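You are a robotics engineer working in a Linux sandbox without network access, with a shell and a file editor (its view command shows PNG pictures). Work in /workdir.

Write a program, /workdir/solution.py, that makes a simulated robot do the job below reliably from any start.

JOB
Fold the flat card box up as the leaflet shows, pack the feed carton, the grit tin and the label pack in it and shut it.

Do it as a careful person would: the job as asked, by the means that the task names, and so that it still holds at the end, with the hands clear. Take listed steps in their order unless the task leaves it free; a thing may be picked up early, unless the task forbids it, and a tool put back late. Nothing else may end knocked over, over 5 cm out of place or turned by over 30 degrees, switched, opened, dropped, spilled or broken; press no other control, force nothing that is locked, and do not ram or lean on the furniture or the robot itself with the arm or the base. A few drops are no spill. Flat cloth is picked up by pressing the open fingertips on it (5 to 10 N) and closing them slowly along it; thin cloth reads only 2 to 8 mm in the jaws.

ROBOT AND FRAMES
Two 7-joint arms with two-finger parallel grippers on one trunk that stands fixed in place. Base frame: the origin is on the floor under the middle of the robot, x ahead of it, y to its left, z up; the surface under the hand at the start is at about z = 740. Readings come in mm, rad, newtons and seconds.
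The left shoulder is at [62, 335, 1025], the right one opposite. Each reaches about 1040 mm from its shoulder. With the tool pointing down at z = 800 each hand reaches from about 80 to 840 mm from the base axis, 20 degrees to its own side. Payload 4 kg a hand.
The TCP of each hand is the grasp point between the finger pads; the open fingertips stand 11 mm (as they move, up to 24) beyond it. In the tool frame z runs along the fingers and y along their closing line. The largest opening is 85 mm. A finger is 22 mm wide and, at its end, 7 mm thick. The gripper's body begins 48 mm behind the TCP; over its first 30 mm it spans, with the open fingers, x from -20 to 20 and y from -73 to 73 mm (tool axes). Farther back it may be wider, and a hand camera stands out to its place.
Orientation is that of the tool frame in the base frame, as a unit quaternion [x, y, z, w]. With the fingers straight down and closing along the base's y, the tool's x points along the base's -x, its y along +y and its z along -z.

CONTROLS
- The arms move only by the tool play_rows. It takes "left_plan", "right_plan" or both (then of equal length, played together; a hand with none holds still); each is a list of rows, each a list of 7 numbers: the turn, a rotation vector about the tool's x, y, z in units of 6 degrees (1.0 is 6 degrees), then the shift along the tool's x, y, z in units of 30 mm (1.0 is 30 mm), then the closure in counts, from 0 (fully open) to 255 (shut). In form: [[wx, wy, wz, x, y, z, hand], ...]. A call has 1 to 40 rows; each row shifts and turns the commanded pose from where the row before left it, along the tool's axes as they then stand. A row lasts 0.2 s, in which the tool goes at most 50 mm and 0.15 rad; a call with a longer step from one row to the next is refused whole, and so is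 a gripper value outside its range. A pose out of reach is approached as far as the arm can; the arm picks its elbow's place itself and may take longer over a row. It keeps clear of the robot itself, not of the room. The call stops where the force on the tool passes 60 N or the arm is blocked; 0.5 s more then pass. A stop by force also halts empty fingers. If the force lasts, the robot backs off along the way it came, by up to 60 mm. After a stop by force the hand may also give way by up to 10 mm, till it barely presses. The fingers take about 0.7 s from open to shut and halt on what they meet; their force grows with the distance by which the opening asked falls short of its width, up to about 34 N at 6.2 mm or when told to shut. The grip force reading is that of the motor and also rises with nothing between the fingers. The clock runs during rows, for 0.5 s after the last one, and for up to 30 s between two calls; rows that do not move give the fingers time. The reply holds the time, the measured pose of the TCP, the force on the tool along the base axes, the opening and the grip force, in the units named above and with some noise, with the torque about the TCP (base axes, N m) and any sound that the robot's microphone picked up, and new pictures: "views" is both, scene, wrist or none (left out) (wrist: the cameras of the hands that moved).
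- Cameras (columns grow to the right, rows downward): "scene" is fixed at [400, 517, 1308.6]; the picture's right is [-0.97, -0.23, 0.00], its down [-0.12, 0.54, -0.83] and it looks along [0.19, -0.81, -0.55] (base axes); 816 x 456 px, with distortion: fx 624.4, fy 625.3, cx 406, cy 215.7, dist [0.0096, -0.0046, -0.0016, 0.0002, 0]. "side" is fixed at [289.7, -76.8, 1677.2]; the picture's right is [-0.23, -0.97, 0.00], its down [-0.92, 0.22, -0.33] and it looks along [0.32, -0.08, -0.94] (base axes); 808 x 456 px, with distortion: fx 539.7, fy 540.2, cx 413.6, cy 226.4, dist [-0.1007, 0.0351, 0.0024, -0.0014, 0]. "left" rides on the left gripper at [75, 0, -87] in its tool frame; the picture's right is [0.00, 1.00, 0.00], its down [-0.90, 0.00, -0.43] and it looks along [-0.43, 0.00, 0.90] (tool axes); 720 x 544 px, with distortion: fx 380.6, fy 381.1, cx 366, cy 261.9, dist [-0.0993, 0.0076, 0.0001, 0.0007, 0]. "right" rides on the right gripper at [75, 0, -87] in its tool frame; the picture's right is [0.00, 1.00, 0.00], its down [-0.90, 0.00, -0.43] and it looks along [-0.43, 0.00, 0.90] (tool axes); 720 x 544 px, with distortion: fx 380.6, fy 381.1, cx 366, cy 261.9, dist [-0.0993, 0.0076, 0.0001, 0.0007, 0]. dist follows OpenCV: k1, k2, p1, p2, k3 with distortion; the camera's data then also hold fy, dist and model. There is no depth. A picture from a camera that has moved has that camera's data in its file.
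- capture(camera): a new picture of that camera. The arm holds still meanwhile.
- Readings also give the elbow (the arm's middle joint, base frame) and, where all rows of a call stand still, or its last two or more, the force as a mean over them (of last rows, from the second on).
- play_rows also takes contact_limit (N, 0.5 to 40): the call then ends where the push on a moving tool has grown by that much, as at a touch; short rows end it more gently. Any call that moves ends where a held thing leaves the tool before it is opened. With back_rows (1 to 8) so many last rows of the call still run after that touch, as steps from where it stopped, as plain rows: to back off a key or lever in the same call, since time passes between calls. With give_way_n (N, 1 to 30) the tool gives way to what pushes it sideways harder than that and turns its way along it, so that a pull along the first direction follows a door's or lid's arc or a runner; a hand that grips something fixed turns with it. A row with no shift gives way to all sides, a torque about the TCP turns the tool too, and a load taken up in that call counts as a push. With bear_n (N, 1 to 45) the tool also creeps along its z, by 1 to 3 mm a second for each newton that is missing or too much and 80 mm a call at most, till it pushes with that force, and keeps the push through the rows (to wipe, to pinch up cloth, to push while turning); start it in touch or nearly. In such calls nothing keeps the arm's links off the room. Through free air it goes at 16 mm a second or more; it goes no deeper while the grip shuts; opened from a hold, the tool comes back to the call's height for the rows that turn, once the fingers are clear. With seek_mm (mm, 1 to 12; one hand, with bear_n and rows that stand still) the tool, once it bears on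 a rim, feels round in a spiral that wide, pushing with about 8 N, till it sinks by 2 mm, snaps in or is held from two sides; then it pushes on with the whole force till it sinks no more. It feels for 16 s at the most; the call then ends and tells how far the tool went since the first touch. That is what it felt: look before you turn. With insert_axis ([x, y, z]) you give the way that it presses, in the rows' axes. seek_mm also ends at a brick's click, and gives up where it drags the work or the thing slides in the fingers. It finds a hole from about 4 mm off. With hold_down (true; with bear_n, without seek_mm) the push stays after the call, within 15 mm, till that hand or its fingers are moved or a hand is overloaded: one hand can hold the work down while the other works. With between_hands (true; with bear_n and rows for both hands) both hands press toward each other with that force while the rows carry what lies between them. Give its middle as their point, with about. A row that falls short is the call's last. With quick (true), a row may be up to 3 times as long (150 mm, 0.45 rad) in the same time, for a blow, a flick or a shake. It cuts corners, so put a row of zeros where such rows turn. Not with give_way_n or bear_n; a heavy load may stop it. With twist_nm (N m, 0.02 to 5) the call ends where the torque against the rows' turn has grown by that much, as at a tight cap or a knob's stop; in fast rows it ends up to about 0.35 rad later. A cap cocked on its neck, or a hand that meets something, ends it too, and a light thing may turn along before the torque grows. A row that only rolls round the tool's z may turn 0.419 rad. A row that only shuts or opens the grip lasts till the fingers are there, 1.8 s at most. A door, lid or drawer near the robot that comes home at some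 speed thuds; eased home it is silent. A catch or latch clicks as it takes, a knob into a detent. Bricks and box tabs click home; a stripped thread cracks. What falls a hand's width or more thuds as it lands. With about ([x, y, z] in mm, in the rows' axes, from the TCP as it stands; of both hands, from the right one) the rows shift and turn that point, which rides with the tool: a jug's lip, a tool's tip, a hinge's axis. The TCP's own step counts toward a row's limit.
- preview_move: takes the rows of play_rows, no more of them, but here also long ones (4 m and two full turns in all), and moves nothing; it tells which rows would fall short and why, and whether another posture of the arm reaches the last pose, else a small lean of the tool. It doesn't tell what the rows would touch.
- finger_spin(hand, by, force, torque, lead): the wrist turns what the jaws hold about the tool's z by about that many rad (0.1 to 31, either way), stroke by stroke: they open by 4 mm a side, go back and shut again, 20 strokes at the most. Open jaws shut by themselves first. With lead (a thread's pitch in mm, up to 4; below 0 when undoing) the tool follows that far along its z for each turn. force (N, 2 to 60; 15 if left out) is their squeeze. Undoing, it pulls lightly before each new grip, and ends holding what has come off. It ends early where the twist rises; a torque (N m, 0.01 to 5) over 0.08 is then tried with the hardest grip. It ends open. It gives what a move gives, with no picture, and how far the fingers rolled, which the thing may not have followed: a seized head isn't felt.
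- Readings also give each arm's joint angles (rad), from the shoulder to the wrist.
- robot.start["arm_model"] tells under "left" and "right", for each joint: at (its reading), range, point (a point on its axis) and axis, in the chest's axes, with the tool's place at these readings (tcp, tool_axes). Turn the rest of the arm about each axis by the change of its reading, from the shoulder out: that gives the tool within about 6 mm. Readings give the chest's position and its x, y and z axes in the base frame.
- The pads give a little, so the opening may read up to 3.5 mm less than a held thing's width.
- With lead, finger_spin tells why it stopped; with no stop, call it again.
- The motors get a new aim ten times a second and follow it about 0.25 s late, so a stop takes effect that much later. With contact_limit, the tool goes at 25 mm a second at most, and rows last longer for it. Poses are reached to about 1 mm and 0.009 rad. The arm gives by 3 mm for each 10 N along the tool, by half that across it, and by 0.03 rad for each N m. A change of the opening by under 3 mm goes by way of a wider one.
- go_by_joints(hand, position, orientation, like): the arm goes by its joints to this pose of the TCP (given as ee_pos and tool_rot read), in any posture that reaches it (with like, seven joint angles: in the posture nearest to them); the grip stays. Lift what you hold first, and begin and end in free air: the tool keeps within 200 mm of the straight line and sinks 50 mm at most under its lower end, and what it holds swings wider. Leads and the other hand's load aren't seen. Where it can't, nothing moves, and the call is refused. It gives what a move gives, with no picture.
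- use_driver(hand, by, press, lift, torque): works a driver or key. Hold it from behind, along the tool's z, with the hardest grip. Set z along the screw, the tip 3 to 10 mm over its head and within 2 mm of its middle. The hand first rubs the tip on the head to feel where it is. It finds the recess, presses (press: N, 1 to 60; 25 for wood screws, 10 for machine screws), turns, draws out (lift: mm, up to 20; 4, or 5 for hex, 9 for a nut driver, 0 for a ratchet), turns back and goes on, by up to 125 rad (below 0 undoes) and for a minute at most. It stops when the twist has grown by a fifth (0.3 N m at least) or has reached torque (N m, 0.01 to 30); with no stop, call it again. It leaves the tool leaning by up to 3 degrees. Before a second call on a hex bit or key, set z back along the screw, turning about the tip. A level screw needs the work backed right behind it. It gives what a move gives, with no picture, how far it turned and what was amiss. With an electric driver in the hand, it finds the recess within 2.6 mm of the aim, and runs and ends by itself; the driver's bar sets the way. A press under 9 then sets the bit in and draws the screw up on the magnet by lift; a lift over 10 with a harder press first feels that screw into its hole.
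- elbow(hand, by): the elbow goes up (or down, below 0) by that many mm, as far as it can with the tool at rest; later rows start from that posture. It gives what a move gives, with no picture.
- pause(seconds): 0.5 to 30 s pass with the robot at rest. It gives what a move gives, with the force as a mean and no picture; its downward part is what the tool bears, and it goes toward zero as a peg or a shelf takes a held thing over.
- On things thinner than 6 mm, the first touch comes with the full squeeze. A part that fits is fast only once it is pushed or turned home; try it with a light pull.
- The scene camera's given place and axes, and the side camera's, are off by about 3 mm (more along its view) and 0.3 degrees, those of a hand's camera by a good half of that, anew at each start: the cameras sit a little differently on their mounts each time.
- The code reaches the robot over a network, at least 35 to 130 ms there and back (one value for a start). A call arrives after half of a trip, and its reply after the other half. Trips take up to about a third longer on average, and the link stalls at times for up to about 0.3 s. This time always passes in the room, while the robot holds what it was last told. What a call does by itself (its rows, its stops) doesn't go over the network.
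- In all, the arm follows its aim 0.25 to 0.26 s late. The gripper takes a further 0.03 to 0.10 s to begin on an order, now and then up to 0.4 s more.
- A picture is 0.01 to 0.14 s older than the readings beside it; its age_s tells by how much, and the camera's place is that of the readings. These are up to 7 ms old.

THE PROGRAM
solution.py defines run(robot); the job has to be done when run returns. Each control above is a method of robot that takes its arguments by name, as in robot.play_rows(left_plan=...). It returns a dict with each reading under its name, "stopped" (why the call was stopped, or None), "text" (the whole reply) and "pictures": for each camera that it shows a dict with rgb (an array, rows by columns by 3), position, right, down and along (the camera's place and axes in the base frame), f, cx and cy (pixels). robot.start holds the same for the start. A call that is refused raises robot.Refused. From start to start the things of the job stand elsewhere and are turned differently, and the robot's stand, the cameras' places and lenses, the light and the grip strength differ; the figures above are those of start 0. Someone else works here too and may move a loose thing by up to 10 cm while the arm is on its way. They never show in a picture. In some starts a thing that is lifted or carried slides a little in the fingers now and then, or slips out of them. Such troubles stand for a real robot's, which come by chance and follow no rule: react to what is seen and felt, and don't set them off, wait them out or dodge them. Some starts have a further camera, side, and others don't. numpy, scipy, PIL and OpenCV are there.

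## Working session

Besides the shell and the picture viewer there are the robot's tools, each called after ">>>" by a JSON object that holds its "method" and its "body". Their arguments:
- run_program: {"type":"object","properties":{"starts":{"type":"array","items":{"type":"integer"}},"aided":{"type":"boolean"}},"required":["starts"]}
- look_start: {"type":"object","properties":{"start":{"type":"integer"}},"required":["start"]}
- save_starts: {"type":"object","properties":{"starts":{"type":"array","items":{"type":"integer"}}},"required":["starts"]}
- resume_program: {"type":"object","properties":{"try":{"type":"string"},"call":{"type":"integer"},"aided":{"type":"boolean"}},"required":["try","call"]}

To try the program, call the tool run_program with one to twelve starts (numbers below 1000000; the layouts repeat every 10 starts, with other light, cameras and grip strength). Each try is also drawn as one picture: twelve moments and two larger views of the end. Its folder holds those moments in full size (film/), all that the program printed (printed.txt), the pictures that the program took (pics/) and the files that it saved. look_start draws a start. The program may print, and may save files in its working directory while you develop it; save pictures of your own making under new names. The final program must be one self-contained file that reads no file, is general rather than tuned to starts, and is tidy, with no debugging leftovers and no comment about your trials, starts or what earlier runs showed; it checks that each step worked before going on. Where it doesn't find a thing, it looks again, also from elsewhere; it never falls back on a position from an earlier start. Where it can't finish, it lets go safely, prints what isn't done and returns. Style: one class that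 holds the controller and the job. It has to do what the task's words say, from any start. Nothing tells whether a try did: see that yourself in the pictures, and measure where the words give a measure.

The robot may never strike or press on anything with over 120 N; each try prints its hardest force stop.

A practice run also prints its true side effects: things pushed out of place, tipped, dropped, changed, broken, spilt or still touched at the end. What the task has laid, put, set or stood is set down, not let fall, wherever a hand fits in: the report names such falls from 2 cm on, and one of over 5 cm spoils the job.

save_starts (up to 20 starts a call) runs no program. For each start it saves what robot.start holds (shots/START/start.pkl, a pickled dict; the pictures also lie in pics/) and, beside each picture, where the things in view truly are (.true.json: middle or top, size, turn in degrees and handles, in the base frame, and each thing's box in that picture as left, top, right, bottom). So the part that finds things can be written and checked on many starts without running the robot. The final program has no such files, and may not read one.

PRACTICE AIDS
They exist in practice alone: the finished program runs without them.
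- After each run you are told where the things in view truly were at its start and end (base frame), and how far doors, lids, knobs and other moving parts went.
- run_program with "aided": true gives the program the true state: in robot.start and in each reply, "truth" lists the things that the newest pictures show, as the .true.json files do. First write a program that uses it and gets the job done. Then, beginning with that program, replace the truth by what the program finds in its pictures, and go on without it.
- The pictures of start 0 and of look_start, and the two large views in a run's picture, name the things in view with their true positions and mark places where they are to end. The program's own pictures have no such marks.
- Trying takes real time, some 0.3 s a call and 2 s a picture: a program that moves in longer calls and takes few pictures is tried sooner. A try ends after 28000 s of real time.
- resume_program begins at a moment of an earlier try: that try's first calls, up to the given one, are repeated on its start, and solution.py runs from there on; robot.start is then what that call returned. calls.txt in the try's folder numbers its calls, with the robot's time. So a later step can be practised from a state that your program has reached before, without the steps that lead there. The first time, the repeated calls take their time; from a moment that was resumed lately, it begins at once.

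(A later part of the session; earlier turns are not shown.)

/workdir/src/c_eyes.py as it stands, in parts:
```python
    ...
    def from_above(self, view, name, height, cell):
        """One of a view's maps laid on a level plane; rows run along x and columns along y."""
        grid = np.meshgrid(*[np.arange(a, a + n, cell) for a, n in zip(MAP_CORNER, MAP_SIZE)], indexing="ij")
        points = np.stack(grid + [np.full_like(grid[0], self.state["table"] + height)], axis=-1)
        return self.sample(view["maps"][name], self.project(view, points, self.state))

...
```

```bash
cd /workdir/dev; cat base.py p1.py p2.py p3.py
```

```text
import numpy as np, cv2, pickle
from scipy.spatial.transform import Rotation as Rot
np.set_printoptions(precision=1,suppress=True,linewidth=200)
def unit(v):
    v=np.asarray(v,float); return v/np.linalg.norm(v)
def frame(z,y):
    z=unit(z); y=np.asarray(y,float); y=unit(y-z*(y@z)); return np.column_stack([np.cross(y,z),y,z])
def framex(z,x):
    z=unit(z); x=np.asarray(x,float); x=unit(x-z*(x@z)); return np.column_stack([x,np.cross(z,x),z])
def rot(ax,deg): return Rot.from_rotvec(unit(ax)*np.radians(deg)).as_matrix()
def sd(a): return np.sin(np.radians(a))
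def cd(a): return np.cos(np.radians(a))
PTS=np.array([[60,330,-128.4],[60,335.35,0],[60,341.72,210.4],[60,335.35,420.77],[60,328.98,629.2],[60,328.85,735.1],[60,328.66,902.6],[60,328.66,1044.6]])
AX=np.array([[0,0,-1],[0,1,0],[0,0,1],[0,1,0],[0,0,1],[0,1,0],[0,0,1.]])
LO=np.array([-3.054,-2.199,-3.054,0.035,-3.054,-2.042,-3.054]); HI=np.array([3.054,2.199,3.054,2.53,3.054,2.042,3.054])
def fk(h,q):
    P=PTS.copy(); A=AX.copy()
    if h=='right': P[:,1]*=-1; A[:,2]*=-1
    P[:,2]+=1024.8; T=np.diag([-1.,-1,1])
    for j in range(7):
        R=cv2.Rodrigues(A[j]*q[j])[0]
        P[j+1:]=(P[j+1:]-P[j])@R.T+P[j]; A[j+1:]=A[j+1:]@R.T; T=R@T
    return P,A,T
def ik(h,p,R,q0=None,it=60):
    best=None
    for q7 in ((0,2,-2) if q0 is None else (None,)):
        q=np.array([0.,0.7,-0.3,1.3,0.2,1.2,q7]) if q0 is None else np.array(q0,float)
        for i in range(it):
            P,A,T=fk(h,q)
            e=np.r_[(p-P[7])/300,Rot.from_matrix(R@T.T).as_rotvec()]
            if np.linalg.norm(e)<1e-4 and i>15: break
            J=np.vstack([np.cross(A,P[7]-P[:7]).T/300,A.T])
            Ji=J.T@np.linalg.inv(J@J.T+1e-3*np.eye(6))
            g=np.zeros(7); g[2]=-0.5-q[2]
            dq=Ji@e+(np.eye(7)-Ji@J)@g*(0.3 if i<15 else 0)
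            q=q+dq*min(1,0.4/np.abs(dq).max()); q[6]=(q[6]+np.pi)%(2*np.pi)-np.pi; q=np.clip(q,LO,HI)
        err=np.linalg.norm(e)
        if best is None or err<best[1]-1e-3: best=(q,err)
    return best
class Base:
    def __init__(s,robot):
        s.r=robot; s.last=robot.start; s.truth={}; s.ang={}
        s.grip={h:(0 if s.last[h+'_finger_gap']>80 else 255) for h in ('left','right')}
        s.cmd={}
        s.note(robot.start)
        s.O=np.zeros(3); s.B=np.eye(3)
    def note(s,r):
        if 'left_ee_pos' in r: s.last=r
        s.now={}; s.n=getattr(s,'n',-1)+1
        for t in (r.get('truth') or []):
            s.truth[t['name']]=t
            if 'now' in t: s.now[t['name'][14:]]=t['now']
        return r
    def setbox(s):
        t=s.truth['flat card box']; s.O=np.array([t['centre'][0],t['centre'][1],740.]); s.B=rot([0,0,1],t['yaw'])
    def pose(s,h):
        return np.array(s.last[h+'_ee_pos'],float), Rot.from_quat(s.last[h+'_tool_rot']).as_matrix()
    def bpose(s,h):
        p,R=s.pose(h); return s.B.T@(p-s.O), s.B.T@R
    def rows(s,h,wps,step=40,ang=0.12):
        p,R=s.cmd.get(h) or s.pose(h); rows=[]
        for (p1,R1) in wps:
            p1=np.asarray(p1,float)
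            rv=Rot.from_matrix(R.T@R1).as_rotvec()
            n=int(max(1,np.ceil(np.linalg.norm(p1-p)/step),np.ceil(np.linalg.norm(rv)/ang)))
            d=(p1-p)/n
            for i in range(n):
                rows.append([float(x) for x in list(np.degrees(rv/n)/6)+list(R.T@d/30)+[s.grip[h]]])
                R=R@Rot.from_rotvec(rv/n).as_matrix()
            p=p1
        s.cmd[h]=(p,R)
        return rows
    def play(s,plans,**kw):
        n=max(len(v) for v in plans.values())
        for h in plans: plans[h]=plans[h]+[[0.]*6+[s.grip[h]]]*(n-len(plans[h]))
        for i in range(0,n,40):
            r=s.note(s.r.play_rows(**{h+'_plan':v[i:i+40] for h,v in plans.items()},**kw))
            for l in r['text'].split('\n'):
                if not l.startswith(('t:','left_','right_','chest','left joints','right joints')): print('   !',l[:200])
            if r['stopped'] or 'out of reach' in r['text'] or 'bear_n' in kw:
                for h in plans: s.cmd.pop(h,None)
            if r['stopped']: break
        return r
    def go(s,h,p,R,step=40,ang=0.12,**kw):
        return s.play({h:s.rows(h,[(p,R)],step,ang)},**kw)
    def W(s,p,R,off):
        R=s.B@R; return s.O+s.B@np.asarray(p,float)-R@np.asarray(off,float),R
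    def path(s,h,pts,R,off=(0,0,24),step=40,ang=0.12,**kw):
        Rs=R if isinstance(R,list) else [R]*len(pts)
        return s.play({h:s.rows(h,[s.W(p,Q,off) for p,Q in zip(pts,Rs)],step,ang)},**kw)
    def joints(s,h,p,R,off=(0,0,24)):
        p,R=s.W(p,R,off); q,e=ik(h,p,R)
        r=s.note(s.r.go_by_joints(hand=h,position=[float(x) for x in p],orientation=[float(x) for x in Rot.from_matrix(R).as_quat()],like=[float(x) for x in q]))
        s.cmd[h]=(p,R)
        print('joints',h,np.round(q,2).tolist(),round(e,4),r[h+'_joint angles'])
    def tip(s,h,off=(0,0,24)):
        p,R=s.bpose(h); return p+R@np.asarray(off,float)
    def force(s,h): return s.B.T@np.array(s.last[h+'_force'])
    def show(s,tag,h=None,off=(0,0,23.6)):
        t=s.truth.get('flat card box',{}); seen=getattr(s,'shown',{})
        ch={''.join(w[0] for w in k.split())+('f' if 'flap' in k else ''):v for k,v in s.now.items() if abs(v-seen.get(k,0))>0.7}
        seen.update({k:v for k,v in s.now.items() if abs(v-seen.get(k,0))>0.7}); s.shown=seen
        c=(s.B.T@(np.array(t['centre'])-s.O)).round().astype(int).tolist() if t else ''
        print(s.n,tag,' '.join(f"{k[0]}:{s.tip(k,off if k==h else (0,0,23.6))} F{s.force(k)}" for k in ([h] if h else ['left','right'])),c,t.get('yaw'),t.get('tilt') or '',' '.join(f'{k}={v}' for k,v in sorted(ch.items())))
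    def cap(s,c):
        return s.note(s.r.capture(camera=c))
    def still(s,h,n=3,**kw):
        return s.play({h:[[0.]*6+[s.grip[h]]]*n},**kw)
    def exact(s,h,p,R,off=(0,0,24),tol=0.35,n=4,axes=(1,1,1)):
        p=np.asarray(p,float); s.path(h,[p],R,off); c=p.copy()
        for i in range(n):
            e=(p-s.tip(h,off))*axes
            if np.abs(e).max()<tol: break
            c=c+e; s.path(h,[c],R,off)
        return c-p
    def press(s,h,p,R,off,F,d=(0,0,-1),k=2.5,n=6):
        d=unit(d); c=np.asarray(p,float); s.path(h,[c],R,off,step=5)
        for i in range(n):
            f=-s.force(h)@d
            if f>0.85*F: break
            c=c+d*min(6,(F-f)/k if f>2 else 4); s.path(h,[c],R,off,step=3)
        return c
    def setgrip(s,h,c):
        s.grip[h]=c; s.still(h,4)
        g=s.last[h+'_finger_gap']; return g
def ext(g): return np.sqrt(57.5**2-(g/2-5.7)**2)-33.2
TIP=23.6
class P(Base):
    def ang_(s,*names): return {n:s.now.get(n) for n in names}
    def hold(s,h,p,R,F):
        s.path(h,[np.array(p)+[0,0,12]],R,(0,0,TIP))
        s.held=s.press(h,np.array(p)+[0,0,3],R,(0,0,TIP),F); s.show('hold',h)
    def lift(s,h,out,hinge,L,R,top,push,lean=2.0,far=0):
        """out: unit vector from hinge to free edge; hinge: point"""
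        out=np.array(out,float); hinge=np.array(hinge,float); up=np.array([0,0,1.])
        R=rot(np.cross(up,out),lean)@R
        off=(11*np.sign(-(R[:,0]@out)),0,TIP)
        e=hinge+out*L; e[2]=0
        s.path(h,[e+out*(6+far)+up*25,e+out*(6+far)+up*4,e+out*6+up*4],R,off)
        c=s.press(h,e+out*5+up*0.5,R,off,4,k=2.5); s.show('down',h,off)
        f0=s.force(h)@out
        for i in range(5):
            f=s.force(h)@out
            if f>0.9*push: break
            c=c-out*min(14,(push-f)*0.9+(5 if i==0 else 0)); s.path(h,[c],R,off,step=4)
        s.show('push',h,off); t=s.tip(h,off); pre=(t-c)@out; sh=(t-e)@out
        pts=[]
        for a in [0,1,2,3.5,5,7,9,12]+list(np.arange(15,top+1,4)):
            r=L-pre; p=hinge+out*(sh+r*cd(a))+up*(r*sd(a)+pre*0.6*sd(a)); p[2]-=hinge[2]; pts.append(p)
        s.path(h,pts,R,off,step=10); s.show('lifted',h,off)
        if far: return
        s.path(h,[hinge+out*(L+6)+up*pts[-1][2]],R,off,step=10); s.show('off',h,off)
    def side(s,h,sx,R):
        s.lift(h,[sx,0,0],[81.5*sx,45,1.5],48.5,R,45,15); s.setbox()
        s.crease(h,[sx,0,0],[81.5*sx,-10,1.5],48.5,R,132)
    def sup(s,R,n,yy=11):
        """offset of the finger's point that touches a face with outward normal n"""
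        d=-R.T@n
        return np.array([11*np.tanh(d[0]*8),yy*np.tanh(d[1]*8),TIP])
    def ear(s,h,sx,sy,R,sig=64,top=155,hh=18,r=42,lean=0):
        u=np.array([sx*cd(sig),0,sd(sig)]); inn=np.array([-sx*sd(sig),0,cd(sig)]); a0=np.array([0,sy,0.])
        H=np.array([sx*81.5,sy*68.5,1.5])
        R=rot([0,1,0],sx*lean)@R
        def P(b):
            n=a0*sd(b)-inn*cd(b); p=H+u*hh+(a0*cd(b)+inn*sd(b))*r+n*1.5
            return p-R@(s.sup(R,n)-[0,0,TIP])
        p0=P(0)+[sx*22,0,0]; p0[2]=max(p0[2],12)
        s.path(h,[p0+[0,0,65],p0],R,(0,0,TIP))
        for seg in ([0,15,30,45,60,75,90],list(range(105,top,15))+[top]):
            s.path(h,[P(b) for b in seg],R,(0,0,TIP),step=20); s.show(f'b{seg[-1]}',h)
        s.path(h,[P(b) for b in range(top,59,-10)]+[P(55)+[0,0,60]],R,(0,0,TIP),step=30); s.show('rest',h)
    def gpath(s,h,pts,R,step=15,**kw):
        """pts: (x,y,z,gap): place of the +Y finger's inner tip edge"""
        rows=[]; sy=np.sign(R[1,1])
        for (x,y,z,g) in pts:
            g0=s.grip[h]; g1=float(np.clip((85-g)/0.335,0,255))
            rr=s.rows(h,[s.W([x,y,z],R,(0,sy*max(g,0)/2,ext(max(g,0))-0.4))],step)
            for i,r in enumerate(rr): r[6]=g0+(g1-g0)*(i+1)/len(rr)
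            s.grip[h]=g1; rows+=rr
        return s.play({h:rows},**kw)
    def crease(s,h,out,hinge,L,R,top,dwell=3,tag=''):
        out=np.array(out,float); hinge=np.array(hinge,float); up=np.array([0,0,1.])
        off=(11*np.sign(-(R[:,0]@out)),0,TIP); r=L-10
        def P(a):
            if a<=90: p=hinge+out*(L*cd(a)+1.5*sd(a)); p[2]=max(3,hinge[2]+L*sd(a)-10.5)
            else: p=hinge+out*(r*cd(a)+1.5*sd(a))+up*(r*sd(a)-1.5*cd(a))
            return p
        s.path(h,[P(0)+out*8+up*25,P(0)+out*8]+[P(a) for a in list(range(20,top,10))+[top]],R,off,step=20); s.still(h,dwell); s.show('over'+tag,h,off)
        s.path(h,[P(a) for a in range(top,49,-5)],R,off,step=20); s.show('rest',h,off)
        s.path(h,[P(45)+out*8,P(45)+out*8+up*45],R,off,step=20); s.show('rest',h,off)
    def front(s,h,R):
        off=(-11,0,TIP)
        for seg in ((50,60,70),(80,90)):
            s.path(h,[[0,-71.5-55*cd(a)-1.5*sd(a),max(3,55*sd(a)-16)] for a in seg],R,off,step=8); s.show(f'a{seg[-1]}',h,off)
        s.path(h,[[0,-71.5-55*cd(a)-1.5*sd(a),max(3,55*sd(a)-16)] for a in (80,70,60,50,40,30)]+[[0,-140,30],[0,-140,60]],R,off,step=15); s.show('rest',h,off)
    def bpath(s,h,pts,step=15,wait=0,**kw):
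        """pts: (y,z,lean,gap): place of the outer finger's inner tip edge"""
        rows=[]
        for (y,z,lam,g) in pts:
            R=framex([0,sd(lam),-cd(lam)],[1,0,0]); sy=np.sign(R[1,1])
            s.grip[h]=float(np.clip((85-g)/0.335,0,255))
            rows+=s.rows(h,[s.W([0,y,z],R,(0,-sy*max(g,0)/2,ext(max(g,0))-0.4))],step)+[[0.]*6+[s.grip[h]]]*wait
        return s.play({h:rows},**kw)
    def roll(s,h):
        s.bpath(h,[(-150,50,55,85),(-125,14,55,85)],step=30); s.show('pre',h)
        s.bpath(h,[(-71.5-26*cd(a)-1.5*sd(a),1.5+26*sd(a)-1.5*cd(a),55,85) for a in (35,50,65,80,90)],step=5); s.show('up',h); s.cap('left')
        r=30
        def K(psi):
            A=np.array([-71+r*cd(psi)+1.5*sd(psi),57-r*sd(psi)+1.5*cd(psi)]); B=np.array([-73,57-r]); d=A-B
            return (B[0],B[1],np.degrees(np.arctan2(d[1],d[0])),np.hypot(*d))
        s.bpath(h,[(-73,27,55,g) for g in (75,65,58)],wait=1); s.show('g58',h)
        for seg in ((-15,0),(10,20,30),(40,50),(60,70)):
            s.bpath(h,[K(p) for p in seg],wait=1); s.show(f'psi{seg[-1]} g{s.last[h+"_finger_gap"]}',h); s.cap('left')
        for g in (9,5,0):
            s.bpath(h,[(-68.3-max(g,8)/2,24,0,g)],wait=2); s.show(f'g{s.last[h+"_finger_gap"]} {s.last[h+"_gripper_force"]}',h)
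        s.cap('left')
    def wrap(s,h,geo,R0,k=1.0,last=10,back=75):
        """geo(t)-> hinge point at tip depth, tool z, flat direction a0, fold direction inn; t 0..1"""
        steps=[(0,66),(15,66),(30,66),(45,66),(60,66),(75,60),(90,54),(105,47),(120,39),(135,31),(150,22),(160,16),(170,last)]
        H,z,a0,inn=geo(0); sx=np.sign(R0[:,0]@inn)
        def pose(b,g,away=0):
            H,z,a0,inn=geo(b/170); g=g*k if g>20 else g
            r=(g/2-1.5*sd(b/2))/cd(b/2) if b<165 else 36*k
            m=inn*cd(b/2)-a0*sd(b/2)
            return H+m*(r*sd(b/2)-1.5*cd(b/2)-11-away),framex(z,sx*m),g
        def run(ps,step=20):
            rows=[]
            for p,R,g in ps:
                s.grip[h]=float(np.clip((85.5-g)/0.335,0,255)); rows+=s.rows(h,[s.W(p,R,(0,0,ext(g)-0.4))],step)
            s.play({h:rows})
        p,R,g=pose(0,66,16)
        run([(p-z*60,R,g),(p,R,g)],35)
        run([pose(*q) for q in steps[:7]]); s.show('w90',h)
        run([pose(*q) for q in steps[7:]]); s.still(h,3); s.show(f'w170 g{s.last[h+"_finger_gap"]}',h)
        run([pose(*q) for q in steps[::-1] if q[0]>=back]); s.show('back',h)
        p,R,g=pose(back,60,6); run([(p,R,g+8),(p-z*55,R,g+8)],30); s.show('rest',h)
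    def ear2(s,h,sx,sy,R0,s0=72,s1=88):
        def geo(t):
            sig=s0+(s1-s0)*t; u=np.array([sx*cd(sig),0,sd(sig)])
            return np.array([sx*81.5,sy*68.5,1.5])+u*24,-u,np.array([0,sy,0.]),np.array([-sx*sd(sig),0,cd(sig)])
        s.wrap(h,geo,R0)
class Q(P):
    def bp(s,h,pts,step=15,wait=0,x=0,**kw):
        """pts: (y,z,lean,gap): place of the outer finger's inner tip edge"""
        rows=[]
        for (y,z,lam,g) in pts:
            R=framex([0,sd(lam),-cd(lam)],[1,0,0]); sy=np.sign(R[1,1])
            s.grip[h]=float(np.clip((85.5-g)/0.335,0,255)); s.off=(0,-sy*max(g,0)/2,ext(max(g,0))-0.4)
            rows+=s.rows(h,[s.W([x,y,z],R,s.off)],step)+[[0.]*6+[s.grip[h]]]*wait
        return s.play({h:rows},**kw)
    def roll(s,h):
        s.bp(h,[(-160,50,52,85),(-135,14,52,85),(-118,12,52,85)],step=30); s.show('pre',h,s.off)
        r=29
        s.bp(h,[(-71.5-r*cd(a)-1.5*sd(a)+a/90*4,1.5+r*sd(a)-1.5*cd(a),52,85) for a in (35,50,65,80,90)],step=5); s.show('up',h,s.off); s.cap('left')
        def K(psi,lag=4):
            A=np.array([-70.5+r*cd(psi)+1.5*sd(psi),57-r*sd(psi)+1.5*cd(psi)]); B=np.array([-73,57-r]); d=A-B
            return (B[0]+lag,B[1],np.degrees(np.arctan2(d[1],d[0])),np.hypot(*d))
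        s.bp(h,[(-69,29,52,g) for g in (75,65,58)],wait=1); s.show('g58',h,s.off)
        for seg in ((-15,0),(10,20,30),(40,50),(60,70)):
            s.bp(h,[K(p) for p in seg],wait=1); s.show(f'psi{seg[-1]} g{s.last[h+"_finger_gap"]}',h,s.off); s.cap('left')
        for g in (9,5,0):
            s.bp(h,[(-68.3-g/2+3,26,0,g)],wait=2); s.show(f'g{s.last[h+"_finger_gap"]} {s.last[h+"_gripper_force"]}',h,s.off)
        s.cap('left')
    def crease2(s,h,out,hinge,L,R,top,dwell=0,start=0,end=50):
        out=np.array(out,float); hinge=np.array(hinge,float); up=np.array([0,0,1.])
        off=(11*np.sign(-(R[:,0]@out)),0,TIP); r=L-10
        def P(a):
            if a<=90: p=hinge+out*(L*cd(a)+1.5*sd(a)); p[2]=max(3,hinge[2]+L*sd(a)-10.5)
            else: p=hinge+out*(r*cd(a)+1.5*sd(a))+up*(r*sd(a)-1.5*cd(a))
            return p
        s.path(h,[P(start)+out*8+up*35,P(start)+out*8]+[P(a) for a in list(range(start+20,top,10))+[top]],R,off,step=20)
        if dwell: s.note(s.r.pause(seconds=dwell))
        s.still(h,1); s.show('over',h,off)
        s.path(h,[P(a) for a in range(top,end-1,-5)]+[P(end)+out*8,P(end)+out*8+up*45],R,off,step=20); s.show('rest',h,off)
    def wrap(s,h,geo,R0,top=150,back=75):
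        steps=[q for q in [(0,66),(15,66),(30,66),(45,66),(60,66),(75,60),(90,54),(105,47),(120,39),(135,31),(150,22),(160,16),(170,10)] if q[0]<=top]
        H,z,a0,inn=geo(0); sx=np.sign(R0[:,0]@inn)
        def pose(b,g,away=0):
            H,z,a0,inn=geo(b/170)
            r=(g/2-1.5*sd(b/2))/cd(b/2) if b<165 else 36
            m=inn*cd(b/2)-a0*sd(b/2)
            return H+m*(r*sd(b/2)-1.5*cd(b/2)-11-away),framex(z,sx*m),g
        def run(ps,step=20):
            rows=[]
            for p,R,g in ps:
                s.grip[h]=float(np.clip((85.5-g)/0.335,0,255)); rows+=s.rows(h,[s.W(p,R,(0,0,ext(g)-0.4))],step)
            s.play({h:rows})
        p,R,g=pose(0,66,20)
        run([(p-z*60,R,g),(p,R,g)],35)
        run([pose(*q) for q in steps]); s.still(h,3); s.show(f'top g{s.last[h+"_finger_gap"]}',h)
        run([pose(*q) for q in steps[::-1] if q[0]>=back])
        p,R,g=pose(back,60,6); run([(p,R,g+8),(p-z*55,R,g+8)],30); s.show('rest',h)
    def ear2(s,h,sx,sy,R0,s0=86,s1=89,top=150):
        def geo(t):
            sig=s0+(s1-s0)*t; u=np.array([sx*cd(sig),0,sd(sig)])
            return np.array([sx*81.5,sy*68.5,1.5])+u*24,-u,np.array([0,sy,0.]),np.array([-sx*sd(sig),0,cd(sig)])
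        s.wrap(h,geo,R0,top)
    def rehold(s,h,F=36):
        if s.force(h)[2]>0.75*F: return
        s.cmd.pop(h,None); p,R=s.bpose(h); s.press(h,s.tip(h,(0,0,TIP)),R,(0,0,TIP),F); s.show('rehold',h)
    def unhold(s,h,up=60):
        s.cmd.pop(h,None); p,R=s.bpose(h); s.path(h,[p+[0,0,up]],R,(0,0,0))
def d2(a): return np.array([0,cd(a),sd(a)])
def chain(bw,l,r,f=None,rf=0):
    p=np.array([0,71.5,1.5])+49*d2(bw)
    if f is None: return p+r*d2(bw+l), d2(bw+l-90)
    return p+133*d2(bw+l)+rf*d2(bw+l+f), d2(bw+l+f-90)
class S(Q):
    def touch(s,p,n,R,away=0):
        d=-R.T@n; off=np.array([11*np.tanh(d[0]*4),7*np.tanh(d[1]*4),TIP])
        return s.W(p+n*(1.5+away),R,off)
    def both(s,**w):
        n=max(len(v) for v in w.values()); plans={h:[] for h in w}
        for i in range(n):
            rr={h:s.rows(h,[v[min(i,len(v)-1)]],10) for h,v in w.items()}; m=max(len(v) for v in rr.values())
            for h in w: plans[h]+=rr[h]+[[0.]*6+[s.grip[h]]]*(m-len(rr[h]))
        return s.play(plans)
    def raise_lid(s,l,f0=50):
        def pose(bw,f,r,pull=0):
            p,n=chain(bw,0,0,f,r); return s.W(p+d2(bw)*pull,framex(-d2(bw+f),[1,0,0]),(0,0,23))
        s.grip[l]=(85.5-30)/0.335
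        s.play({l:s.rows(l,[pose(0,f0,90),pose(0,f0,50),pose(0,f0,19)],25)}); s.show('around',l)
        s.setgrip(l,255); s.show(f'grip {s.last[l+"_finger_gap"]}',l)
        for seg in ((5,10,20,30),(40,50,60),(70,80)):
            s.play({l:s.rows(l,[pose(a,f0-a*0.33,19,1) for a in seg],20)}); s.show(f'bw{seg[-1]}',l)
        s.note(s.r.pause(seconds=10))
        s.play({l:s.rows(l,[pose(a,f0-a*0.33+(80-a)*0.3,19) for a in (70,60,45)],20)}); s.show('back',l)
        s.setgrip(l,(85.5-30)/0.335); s.show('open',l)
        s.play({l:s.rows(l,[pose(45,f0-5,90)],20)}); s.show('off',l)
    def unhold(s,h,up=60):
        s.cmd.pop(h,None); p,R=s.bpose(h); s.path(h,[p+[0,0,up+15]],R,(0,0,0)); s.cmd.pop(h,None)
```

```bash
cd /workdir/dev; for f in e27 e28 e29 e30 e31 e37; do echo "#### $f"; cat $f.py; done; cat ../tab.py; cat mont.py
```

```text
#### e27
def run(robot):
    b=Q(robot); b.cap('side'); b.setbox(); h='right'
    R=framex([0,sd(10),-cd(10)],[1,0,0])
    b.path(h,[[115,-10,40],[125,-10,60]],R,step=8)
    b.crease2(h,[1,0,0],[81.5,-10,1.5],48.5,R,150,20,start=50)
    b.path(h,[[100,-60,90],[-130,-60,90]],R); b.setbox()
    b.crease2(h,[-1,0,0],[-81.5,-10,1.5],48.5,R,150,20,start=50); b.setbox()
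    R=framex([0,0,-1],[1,0,0])
    b.ear2(h,-1,-1,R)
    b.path(h,[[0,-110,100],[110,-90,100]],R)
    b.ear2(h,1,-1,R)
    b.grip[h]=255
    b.path(h,[[40,-150,100]],R)
    R=framex([0,0,-1],[0,-1,0])
    b.path(h,[[0,-170,90],[0,-185,40]],R); b.setbox()
    b.lift(h,[0,-1,0],[0,-123.5,1.5],50,R,55,15,lean=1.5); b.setbox()
    b.crease2(h,[0,-1,0],[0,-126.5,3],47,R,160)
    b.lift(h,[0,-1,0],[0,-71.5,1.5],57,R,55,14,lean=1.5,far=25); b.setbox()
    b.path(h,[[0,-140,30],[0,-150,60]],R,step=8); b.show('rest',h)
    R=framex([0,sd(3),-cd(3)],[1,0,0])
    b.path(h,[[0,-180,70]],R); b.show('rest',h); b.setbox()
    b.roll(h)
    b.cap('side'); b.show('')
#### e28
def run(robot):
    b=Q(robot); b.cap('side'); b.setbox(); h='right'; b.show('')
    b.rehold('left')
    b.grip[h]=255
    R=framex([0,0,-1],[1,0,0])
    b.path(h,[[40,-150,100]],R)
    R=framex([0,0,-1],[0,-1,0])
    b.path(h,[[0,-170,90],[0,-185,40]],R); b.setbox()
    b.lift(h,[0,-1,0],[0,-123.5,1.5],50,R,55,15,lean=1.5); b.setbox()
    b.crease2(h,[0,-1,0],[0,-126.5,3],47,R,160)
    b.lift(h,[0,-1,0],[0,-71.5,1.5],57,R,55,14,lean=1.5,far=25); b.setbox()
    b.path(h,[[0,-140,30],[0,-150,60]],R,step=8); b.show('rest',h)
    R=framex([0,sd(3),-cd(3)],[1,0,0])
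    b.path(h,[[0,-180,70]],R); b.show('rest',h); b.setbox()
    b.roll(h)
    b.cap('side'); b.show('')
#### e29
def run(robot):
    b=Q(robot); b.cap('side'); b.setbox(); h='right'; b.show('')
    b.cmd.clear()
    b.bp(h,[(-73,32,0,g) for g in (22,28,34)]); b.show('open',h,b.off)
    b.rehold('left')
    b.bp(h,[(-74,z,0,g) for z,g in ((24,40),(12,44))]); b.show('low',h,b.off)
    for g in (34,28,24,20,16,12,8,0):
        b.bp(h,[(-73.5,12+(34-g)*0.1,0,g)],wait=2); b.show(f'g{b.last[h+"_finger_gap"]} {b.last[h+"_gripper_force"]}',h,b.off)
    b.cap('left')
    b.bp(h,[(-76,15,0,16)],wait=3); b.show('open',h,b.off)
    b.cap('left')
#### e30
def run(robot):
    b=Q(robot); b.cap('side'); b.setbox(); h='right'; b.show('')
    b.cmd.clear()
    b.rehold('left'); b.setbox()
    b.bp(h,[(-74,22,0,14)],wait=2); b.show('open',h,b.off)
    off=(-11,0,23.4)
    Rt=lambda t: framex([sd(t),0,-cd(t)],[1,0,0])
    b.path(h,[[-11+t*0.2,-67,20] for t in (15,30,45,55)],[Rt(t) for t in (15,30,45,55)],off); b.show('tilt',h,off)
    b.path(h,[[0,-67,14]],Rt(55),off); b.show('tilt',h,off)
    b.setgrip(h,(85.5-7.5)/0.335)
    for z in (13,10,7,4,1,-2,-5,-8,-11,-14):
        b.path(h,[[0,-67.5,z]],Rt(55),off); b.show(f'z{z} g{b.last[h+"_finger_gap"]} {b.last[h+"_gripper_force"]}',h,off)
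        if b.force(h)[2]>45: break
    b.cap('left'); b.cap('side')
    b.setgrip(h,190); b.path(h,[[0,-68.3,22]],Rt(55),off); b.setgrip(h,150); b.show('open',h,off)
    b.cap('left')
#### e31
def run(robot):
    b=Q(robot); b.cap('side'); b.setbox(); f='right'; l='left'; b.show('')
    b.cmd.clear()
    b.setgrip(f,150)
    p,R=b.bpose(f); b.path(f,[p+[0,0,70]],R,(0,0,0))
    b.unhold(l,120)
    RV=framex([0,0,-1],[1,0,0])
    b.path(l,[[0,120,130]],RV); b.setbox()
    b.grip[f]=255
    R45=framex([0,sd(45),-cd(45)],[1,0,0])
    b.path(f,[[0,-66,90]],R45); b.setbox()
    b.path(f,[[0,-64,62]],R45); b.press(f,[0,-64,56],R45,(0,0,TIP),15); b.show('hold',f); b.setbox()
    b.ear2(l,-1,1,RV,89,89,170); b.rehold(f,15); b.setbox()
    b.path(l,[[0,120,110]],RV)
    b.ear2(l,1,1,RV,89,89,170)
    b.grip[l]=255
    RW=framex([0,-sd(20),-cd(20)],[1,0,0])
    b.path(l,[[80,150,120],[140,260,100]],[RV,RW])
    b.unhold(f,60)
    R30=framex([0,sd(30),-cd(30)],[1,0,0])
    b.path(f,[[0,160,110],[0,160,30]],R30); b.setbox()
    b.hold(f,[0,160,4],R30,38)
    for sx in (1,-1):
        b.path(l,[[140*sx,260,80]],RW); b.setbox()
        b.lift(l,[sx,0,0],[77*sx,212,1.5],41,RW,50,12); b.setbox()
        b.crease2(l,[sx,0,0],[77*sx,215,1.5],41,RW,165,3); b.rehold(f)
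        b.path(l,[[100*sx,280,90]],RW)
    RF=framex([0,0,-1],[0,1,0])
    b.path(l,[[0,320,60]],RF); b.setbox()
    b.unhold(f,20); b.path(f,[[0,130,30]],R30); b.hold(f,[0,130,4],R30,38)
    b.lift(l,[0,1,0],[0,253.5,1.5],41,RF,50,14); b.setbox()
    b.crease2(l,[0,1,0],[0,253.5,1.5],41,RF,180,15)
    b.cap('side'); b.show('')
#### e37
def run(robot):
    b=S(robot); b.cap('side'); b.setbox(); f='right'; l='left'; sh=b.show; b.show=lambda *a:None
    RW=framex([0,-sd(10),-cd(10)],[1,0,0]); sx=-1
    b.path(l,[[-60,300,90],[140*sx,260,80]],RW); b.setbox()
    b.lift(l,[sx,0,0],[77*sx,210,1.5],41,RW,55,15); b.setbox()
    b.crease2(l,[sx,0,0],[77*sx,210,1.5],41,RW,165,3)
    b.path(l,[[100*sx,290,90]],RW)
    RF=framex([0,0,-1],[0,1,0])
    b.path(l,[[0,300,70]],RF); b.setbox()
    b.lift(l,[0,1,0],[0,253.5,1.5],41,RF,55,15); b.setbox()
    b.crease2(l,[0,1,0],[0,253.5,1.5],41,RF,116,0)
    b.unhold(f,100)
    R30=framex([0,sd(25),-cd(25)],[1,0,0])
    b.path(f,[[0,15,110]],R30); b.setbox(); b.path(f,[[0,15,12]],R30); b.press(f,[0,15,7],R30,(0,0,TIP),15); b.setbox(); sh('hold',f)
    b.raise_lid(l,60); b.show=sh; sh('raised',l); b.grip[l]=255
    b.unhold(f,100)
    RF=lambda t:framex([0,sd(t),-cd(t)],[1,0,0])
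    b.path(f,[[0,-68,100]],RF(62)); b.setbox()
    b.path(f,[[0,-66,66]],RF(62)); b.press(f,[0,-66,58],RF(62),(0,0,TIP),10); b.show('brace',f)
    RL=lambda t:framex([0,-sd(t),-cd(t)],[1,0,0])
    lid=lambda bw,a,t,away=0:b.touch(*chain(bw,a,92),RL(t),away)
    b.path(l,[[0,280,200],[0,280,45]],RL(60)); b.play({l:b.rows(l,[lid(14,0,60)],20)}); b.show('behind',l)
    for seg in (((25,0,64),(35,0,66),(45,0,66)),((55,0,65),(65,3,62),(75,10,60)),((82,20,55),(86,32,55),(88,45,55),(89,56,55))):
        b.play({l:b.rows(l,[lid(*q) for q in seg],15)}); b.show(f'{seg[-1]}')
    b.path(f,[[0,-72,64],[0,-100,66]],RF(62)); b.cmd.pop(f); b.setbox()
    b.play({l:b.rows(l,[lid(90,63,55)],15)})
    b.path(f,[[0,-115,90],[0,-90,150]],[RF(50),RF(15)]); b.setbox(); b.show('up')
    def AB(a,t,ra=18,rb=26):
        p,n=chain(90,a,133-ra); q,m=chain(90,a,0,t,rb); d=np.array([0,3.*(t>80),0]); return p+1.5*n+d,q+1.5*m+d
    def V(pts,step=8):
        rows=[]
        for A,B in pts:
            A=np.array(A,float); B=np.array(B,float); g=np.linalg.norm(A-B); y=(A-B)/g
            R=framex([0,y[2],-y[1]],[1,0,0]); b.grip[f]=float(np.clip((85.5-g)/0.335,0,255))
            rows+=b.rows(f,[b.W((A+B)/2,R,(0,0,ext(g)-0.4))],step)+[[0.]*6+[b.grip[f]]]
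        b.play({f:rows})
    A,B=AB(63,45); V([(A+[0,-5,25],B+[0,-5,25]),(A,B)],15); b.show('taken')
    b.path(l,[[0,10,125],[0,95,100],[0,92,40]],RL(50)); b.show('free')
    b.play({l:b.rows(l,[b.touch(np.array([0,71.5,40]),d2(0),RL(50),-2)],6)}); b.show('stop')
    for seg in (((63,60),(63,72),(63,84)),((63,96),(63,108),(63,120)),((66,122),(69,122),(72,120,19,24)),((75,114,20,21),(78,106,21,18))):
        V([AB(*q) for q in seg]); b.show(f'{seg[-1]} {b.last[f+"_finger_gap"]}')
    b.cap('right')
    A,B=AB(78,102,22,18); V([(A,[0,-70,60]),(A,[0,-80,56])]); b.show('out')
    for a in (81,85,88,90,92):
        V([(AB(a,90,24)[0],[0,-80,56-(a-77)*1.2])]); b.show(f'{a}',f)
    b.setgrip(f,60); b.unhold(f,100); b.show('off')
    b.path(l,[[0,100,50],[0,130,150]],RL(45)); b.show('off')
    b.note(robot.pause(seconds=20)); b.show('later',l)
    b.cap('side'); b.cap('scene'); b.cap('right')
import json,pickle,glob
import numpy as np
def truth(i):
    T={}
    for f in glob.glob(f'shots/{i}/pics/*.true.json'):
        for t in json.load(open(f))['things']: T[t['name']]=t
    return T
if __name__=='__main__':
  for i in range(20):
    T=truth(i); s=pickle.load(open(f'shots/{i}/start.pkl','rb'))
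    b=T['flat card box']
    print(i,b['centre'],b['size'],b['yaw'],'|',[(n[:4],T[n]['centre'],T[n]['yaw'],T[n]['size']) for n in ('feed carton','grit tin','label pack') if n in T], s['left_ee_pos'],s['right_ee_pos'],s['chest position'],s['chest axes'][0])
  names=set()
  for i in range(20): names|=set(truth(i))
  print(names)
  for i in range(10):
    T=truth(i); b=T['flat card box']; c=np.array(b['centre']); a=np.radians(b['yaw']); R=np.array([[np.cos(a),-np.sin(a),0],[np.sin(a),np.cos(a),0],[0,0,1]])
    if i in (0,2,3,4):
      print('start',i)
      for n,t in sorted(T.items()):
        if 'pivot' in t: print('  ',n, 'c',np.round((np.array(t['centre'])-c)@R,0),'piv',np.round((np.array(t['pivot'])-c)@R,0),'ax',np.round(np.array(t['axis'])@R,1),t['now'],t['shut_open'])
import sys,cv2,numpy as np
# usage: mont.py out cols scale files...
out=sys.argv[1]; cols=int(sys.argv[2]); sc=float(sys.argv[3]); fs=sys.argv[4:]
ims=[]
for f in fs:
    crop=None
    if ':' in f: f,c=f.split(':'); crop=[int(x) for x in c.split(',')]
    im=cv2.imread(f)
    if crop: im=im[crop[1]:crop[3],crop[0]:crop[2]]
    im=cv2.resize(im,None,fx=sc,fy=sc,interpolation=cv2.INTER_CUBIC if sc>1 else cv2.INTER_AREA)
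    cv2.putText(im,f.split('/')[-1],(5,15),0,0.5,(0,255,255),1); ims.append(im)
H=max(i.shape[0] for i in ims); W=max(i.shape[1] for i in ims)
ims=[cv2.copyMakeBorder(i,0,H-i.shape[0],0,W-i.shape[1],cv2.BORDER_CONSTANT) for i in ims]
while len(ims)%cols: ims.append(np.zeros_like(ims[0]))
cv2.imwrite(out,np.vstack([np.hstack(ims[i:i+cols]) for i in range(0,len(ims),cols)]))
```

```bash
cd /workdir; sed -i 's/points = np.stack(grid + \[np.full_like(grid\[0\], self.state\["table"\] + height)\], axis=-1)/points = np.stack([*grid, np.full_like(grid[0], self.state["table"] + height)], axis=-1)/' src/c_eyes.py; python3 dev/tv.py
```

```text
0 0.86 | q1.00 [-2.1  0.2  2.8  0.1] | q1.00 [-0.6  2.8  0.9 -0.1] | f 0.64 1.00 [ 1  1 -1] | g 0.41 0.48 [-263 -525    0] | l 0.67 0.88 [-1  0  2] 2.0
1 0.87 | q1.00 [ 0.1 -1.6  0.2  0.1] | q1.00 [ 0.5 -1.8 -0.6  0.2] | f 0.47 0.71 [-1 -3  0] | g 0.85 1.00 [-1 -2  0] | l 0.53 0.43 [-3  1  0] 1.6
2 0.74 | q1.00 [-0.7  1.4 -1.3 -0.6] | q1.00 [-0.1 -2.2  0.6 -0.4] | f 0.57 1.00 [2 1 1] | g 0.79 1.00 [2 0 0] | l 0.50 0.71 [-1 -1 -1] 1.6
3 0.78 | q1.00 [-0.4 -1.4  1.6 -0.4] | q1.00 [-3.4  1.8 -0.6 -0.2] | f 0.75 1.00 [ 1 -2  0] | g 0.71 0.72 [-4  0  0] | l 0.32 0.34 [-3  4  2] 1.5
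4 0.82 | q1.00 [-0.5 -0.3  2.8  0. ] | q1.00 [-0.6 -0.8  3.5 -0.1] | f 0.57 0.98 [1 0 0] | g 0.43 0.00 [-135 -626    0] | l 0.83 0.82 [ 2 -2 -3] 1.5
5 0.84 | q1.00 [-2.  -2.5  3.8 -0.3] | q1.00 [ 0.2 -3.2 -1.4 -0.7] | f 0.59 0.98 [ 0 -3  0] | g 0.80 1.00 [ 0 -2  0] | l 0.75 0.69 [ 0 -5  3] 1.5
6 0.87 | q1.00 [-3.5  1.  -1.1 -0.6] | q1.00 [-1.8 -1.5  0.3 -0.3] | f 0.60 0.96 [-4  0 -1] | g 0.71 0.89 [-4  1  0] | l 0.75 0.67 [-3  0  4] 1.6
7 0.85 | q1.00 [-0.6  0.2  0.9 -0.2] | q1.00 [-1.6  1.2  4.1 -0.1] | f 0.61 0.78 [0 0 0] | g 0.79 0.88 [2 3 0] | l 0.63 0.67 [3 1 1] 1.5
8 0.86 | q1.00 [ 1.3  1.9 -0.1 -0. ] | q1.00 [-3.3 -0.3  1.1  0.1] | f 0.64 0.82 [3 1 0] | g 0.76 1.00 [-3 -1  0] | l 0.53 0.70 [ 0  1 -1] 1.5
9 0.82 | q1.00 [-2.2 -0.1  0.6  0.4] | q1.00 [ 1.6 -1.8  0.1  0.4] | f 0.67 1.00 [ 1 -2  0] | g 0.78 1.00 [ 0 -1  0] | l 0.69 0.82 [ 0 -1  1] 1.5
10 0.86 | q1.00 [-0.  -1.3  2.1  0.3] | q1.00 [-1.7 -1.6  1.8  0.2] | f 0.69 0.99 [ 0 -1  0] | g 0.41 0.46 [-262 -532    0] | l 0.69 0.85 [ 1 -2  4] 1.5
11 0.86 | q0.99 [-0.2 -0.3  1.7  0.2] | q1.00 [ 1.5  0.9  0.4 -0.1] | f 0.00 0.00 [-764 -108  -61] | g 0.80 1.00 [ 1 -1  0] | l 0.54 0.66 [ 1 -3  4] 1.5
12 0.73 | q1.00 [-1.1 -1.2  4.5 -0.4] | q1.00 [-0.7 -0.8 -3.3 -0.3] | f 0.54 0.81 [-1 -3 -1] | g 0.71 0.84 [ 3 -3  0] | l 0.41 0.47 [-3 -4 -9] 1.5
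13 0.73 | q1.00 [-0.1  0.6  5.4 -0.6] | q1.00 [ 1.8  0.8 -3.8 -0.3] | f 0.60 0.92 [ 5 -1 -1] | g 0.77 0.96 [ 3 -3  0] | l 0.45 0.41 [-8 -7 21] 1.5
14 0.80 | q1.00 [-0.3 -0.5  4.6 -0. ] | q1.00 [ 3.5 -5.2 -6.4  0.2] | f 0.43 0.42 [-2 -1 -2] | g 0.42 0.00 [-123 -667    0] | l 0.82 0.63 [-3 -4 -3] 1.5
15 0.74 | q1.00 [ 2.   0.4 -1.2 -0.4] | q1.00 [-1.1 -1.6  0.3 -0.4] | f 0.63 0.98 [ 0 -1  0] | g 0.81 1.00 [ 0 -1  0] | l 0.45 0.77 [ 2 -3  0] 1.5
16 0.84 | q1.00 [-0.2 -0.1  1.6 -0.4] | q1.00 [ 1.4  2.4 -1.  -0.3] | f 0.64 0.97 [1 0 0] | g 0.83 1.00 [-1  2  0] | l 0.72 0.62 [ 0 -1  1] 1.5
17 0.84 | q1.00 [-1.4  1.1  0.5 -0.2] | q1.00 [-5.7 -1.6  4.9 -0.2] | f 0.65 0.98 [-1  1  0] | g 0.85 1.00 [-1  0  0] | l 0.61 0.58 [ 1 -2  1] 1.5
18 0.87 | q1.00 [-2.3 -0.9  3.1  0.2] | q1.00 [-1.5  0.9  2.1  0.2] | f 0.56 0.76 [ 1 -2 -1] | g 0.41 0.00 [-257 -522    0] | l 0.54 0.77 [ 1 -1 -3] 1.5
19 0.86 | q1.00 [-1.6 -0.8  5.7  0.5] | q1.00 [-0.3 -0.6 -1.1  0.7] | f 0.66 0.98 [1 1 0] | g 0.39 0.33 [-261  504    0] | l 0.64 0.71 [ 1 -1  2] 1.6
```

```bash
cd /workdir; python3 dev/mont.py /tmp/m.png 3 0.7 shots/0/pics/000_left.png shots/0/pics/000_right.png shots/4/pics/000_left.png shots/4/pics/000_right.png shots/8/pics/000_left.png shots/9/pics/000_left.png 2>&1; ls shots/0/pics
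```

```text
000_left.json
000_left.png
000_left.true.json
000_right.json
000_right.png
000_right.true.json
000_scene.json
000_scene.png
000_scene.true.json
000_side.json
000_side.png
000_side.true.json
```

View /tmp/m.png

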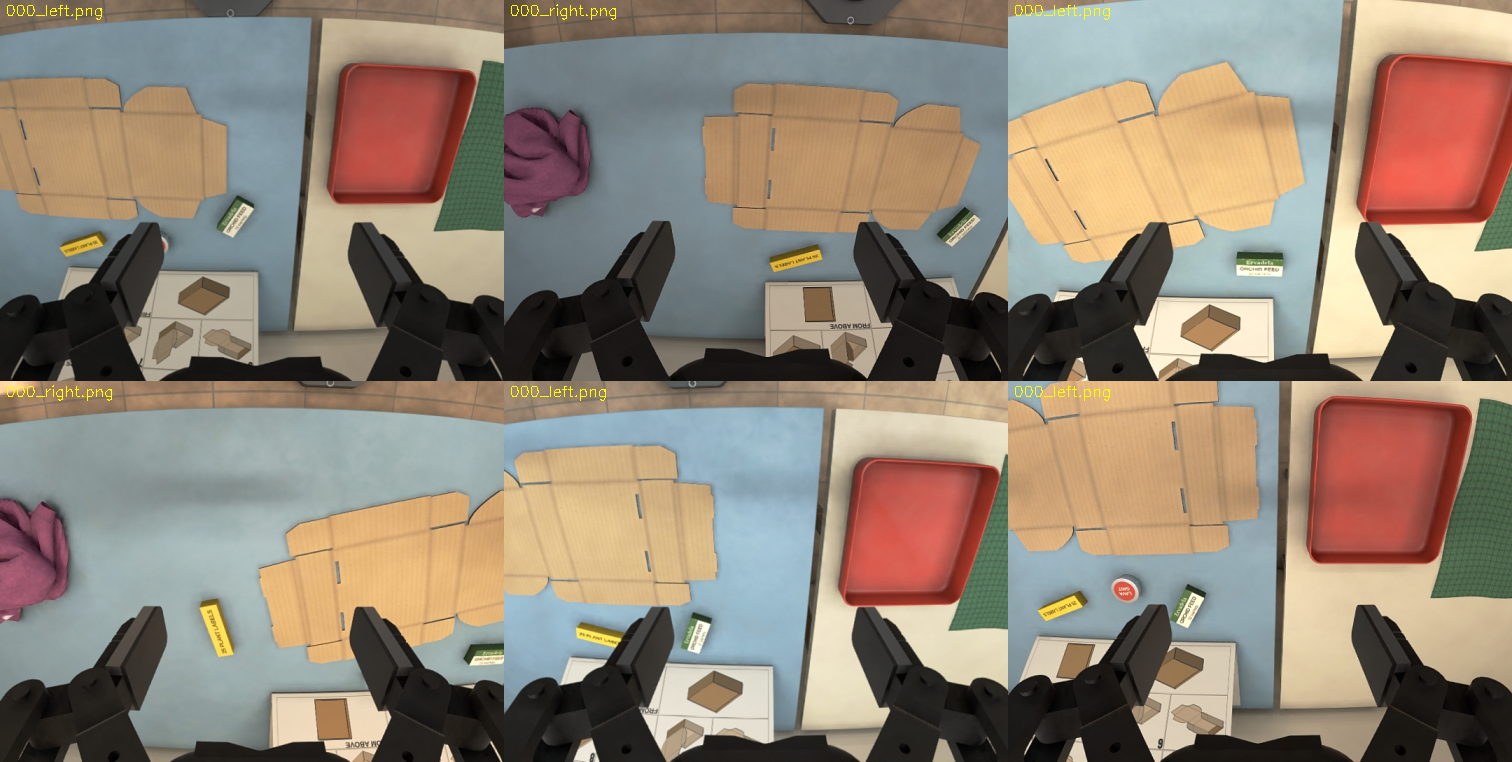

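```bash
cd /workdir; ls runs | head -60 | tr '\n' ' '; ls runs/001*/pics runs/002*/pics | head -40; tail -5 runs/048_start1/calls.txt; ls -la --time-style=full-iso runs/048_start1 runs/047_start1 | head -30
```

```text
002_start0 003_start1 004_start1 005_start1 006_start1 007_start1 008_start1 009_start1 010_start1 011_start1 012_start1 013_start4 014_start4 015_start4 016_start1 017_start1 018_start1 019_start1 020_start1 021_start1 022_start1 023_start1 024_start1 025_start1 026_start1 027_start1 028_start1 029_start1 030_start1 031_start1 032_start1 033_start1 034_start1 035_start1 036_start1 037_start1 038_start1 039_start1 040_start1 041_start1 042_start1 043_start1 044_start1 045_start1 046_start1 047_start1 048_start1 runs/002_start0/pics:
006_right.png
277 570.6 s play_rows
278 591.2 s pause
279 591.3 s capture
280 591.4 s capture
281 591.5 s capture
runs/047_start1:
total 1300
drwxr-xr-x  4 agent agent    4096 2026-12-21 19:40:31.797004987 +0000 .
drwxr-xr-x 49 agent agent    4096 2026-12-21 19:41:11.805004987 +0000 ..
-rw-r--r--  1 agent agent    5932 1970-01-01 00:00:00.000000000 +0000 calls.txt
drwxr-xr-x  2 agent agent    4096 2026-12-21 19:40:31.749004987 +0000 film
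-rw-r--r--  1 agent agent 1275359 1970-01-01 00:00:00.000000000 +0000 film.png
drwxr-xr-x  2 agent agent    4096 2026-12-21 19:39:55.248209866 +0000 pics
-rw-r--r--  1 agent agent    2778 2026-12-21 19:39:50.897004987 +0000 printed.txt
-rw-r--r--  1 agent agent   21546 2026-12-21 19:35:26.883479463 +0000 solution.py

runs/048_start1:
total 1304
drwxr-xr-x  4 agent agent    4096 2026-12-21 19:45:46.933004987 +0000 .
drwxr-xr-x 49 agent agent    4096 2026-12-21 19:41:11.805004987 +0000 ..
-rw-r--r--  1 agent agent    5976 1970-01-01 00:00:00.000000000 +0000 calls.txt
drwxr-xr-x  2 agent agent    4096 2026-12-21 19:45:46.905004987 +0000 film
-rw-r--r--  1 agent agent 1280941 1970-01-01 00:00:00.000000000 +0000 film.png
drwxr-xr-x  2 agent agent    4096 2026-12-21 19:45:19.457353004 +0000 pics
-rw-r--r--  1 agent agent    2486 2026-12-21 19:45:14.933812628 +0000 printed.txt
-rw-r--r--  1 agent agent   21614 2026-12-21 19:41:11.813298156 +0000 solution.pyls: cannot access 'runs/001*/pics': No such file or directory
```

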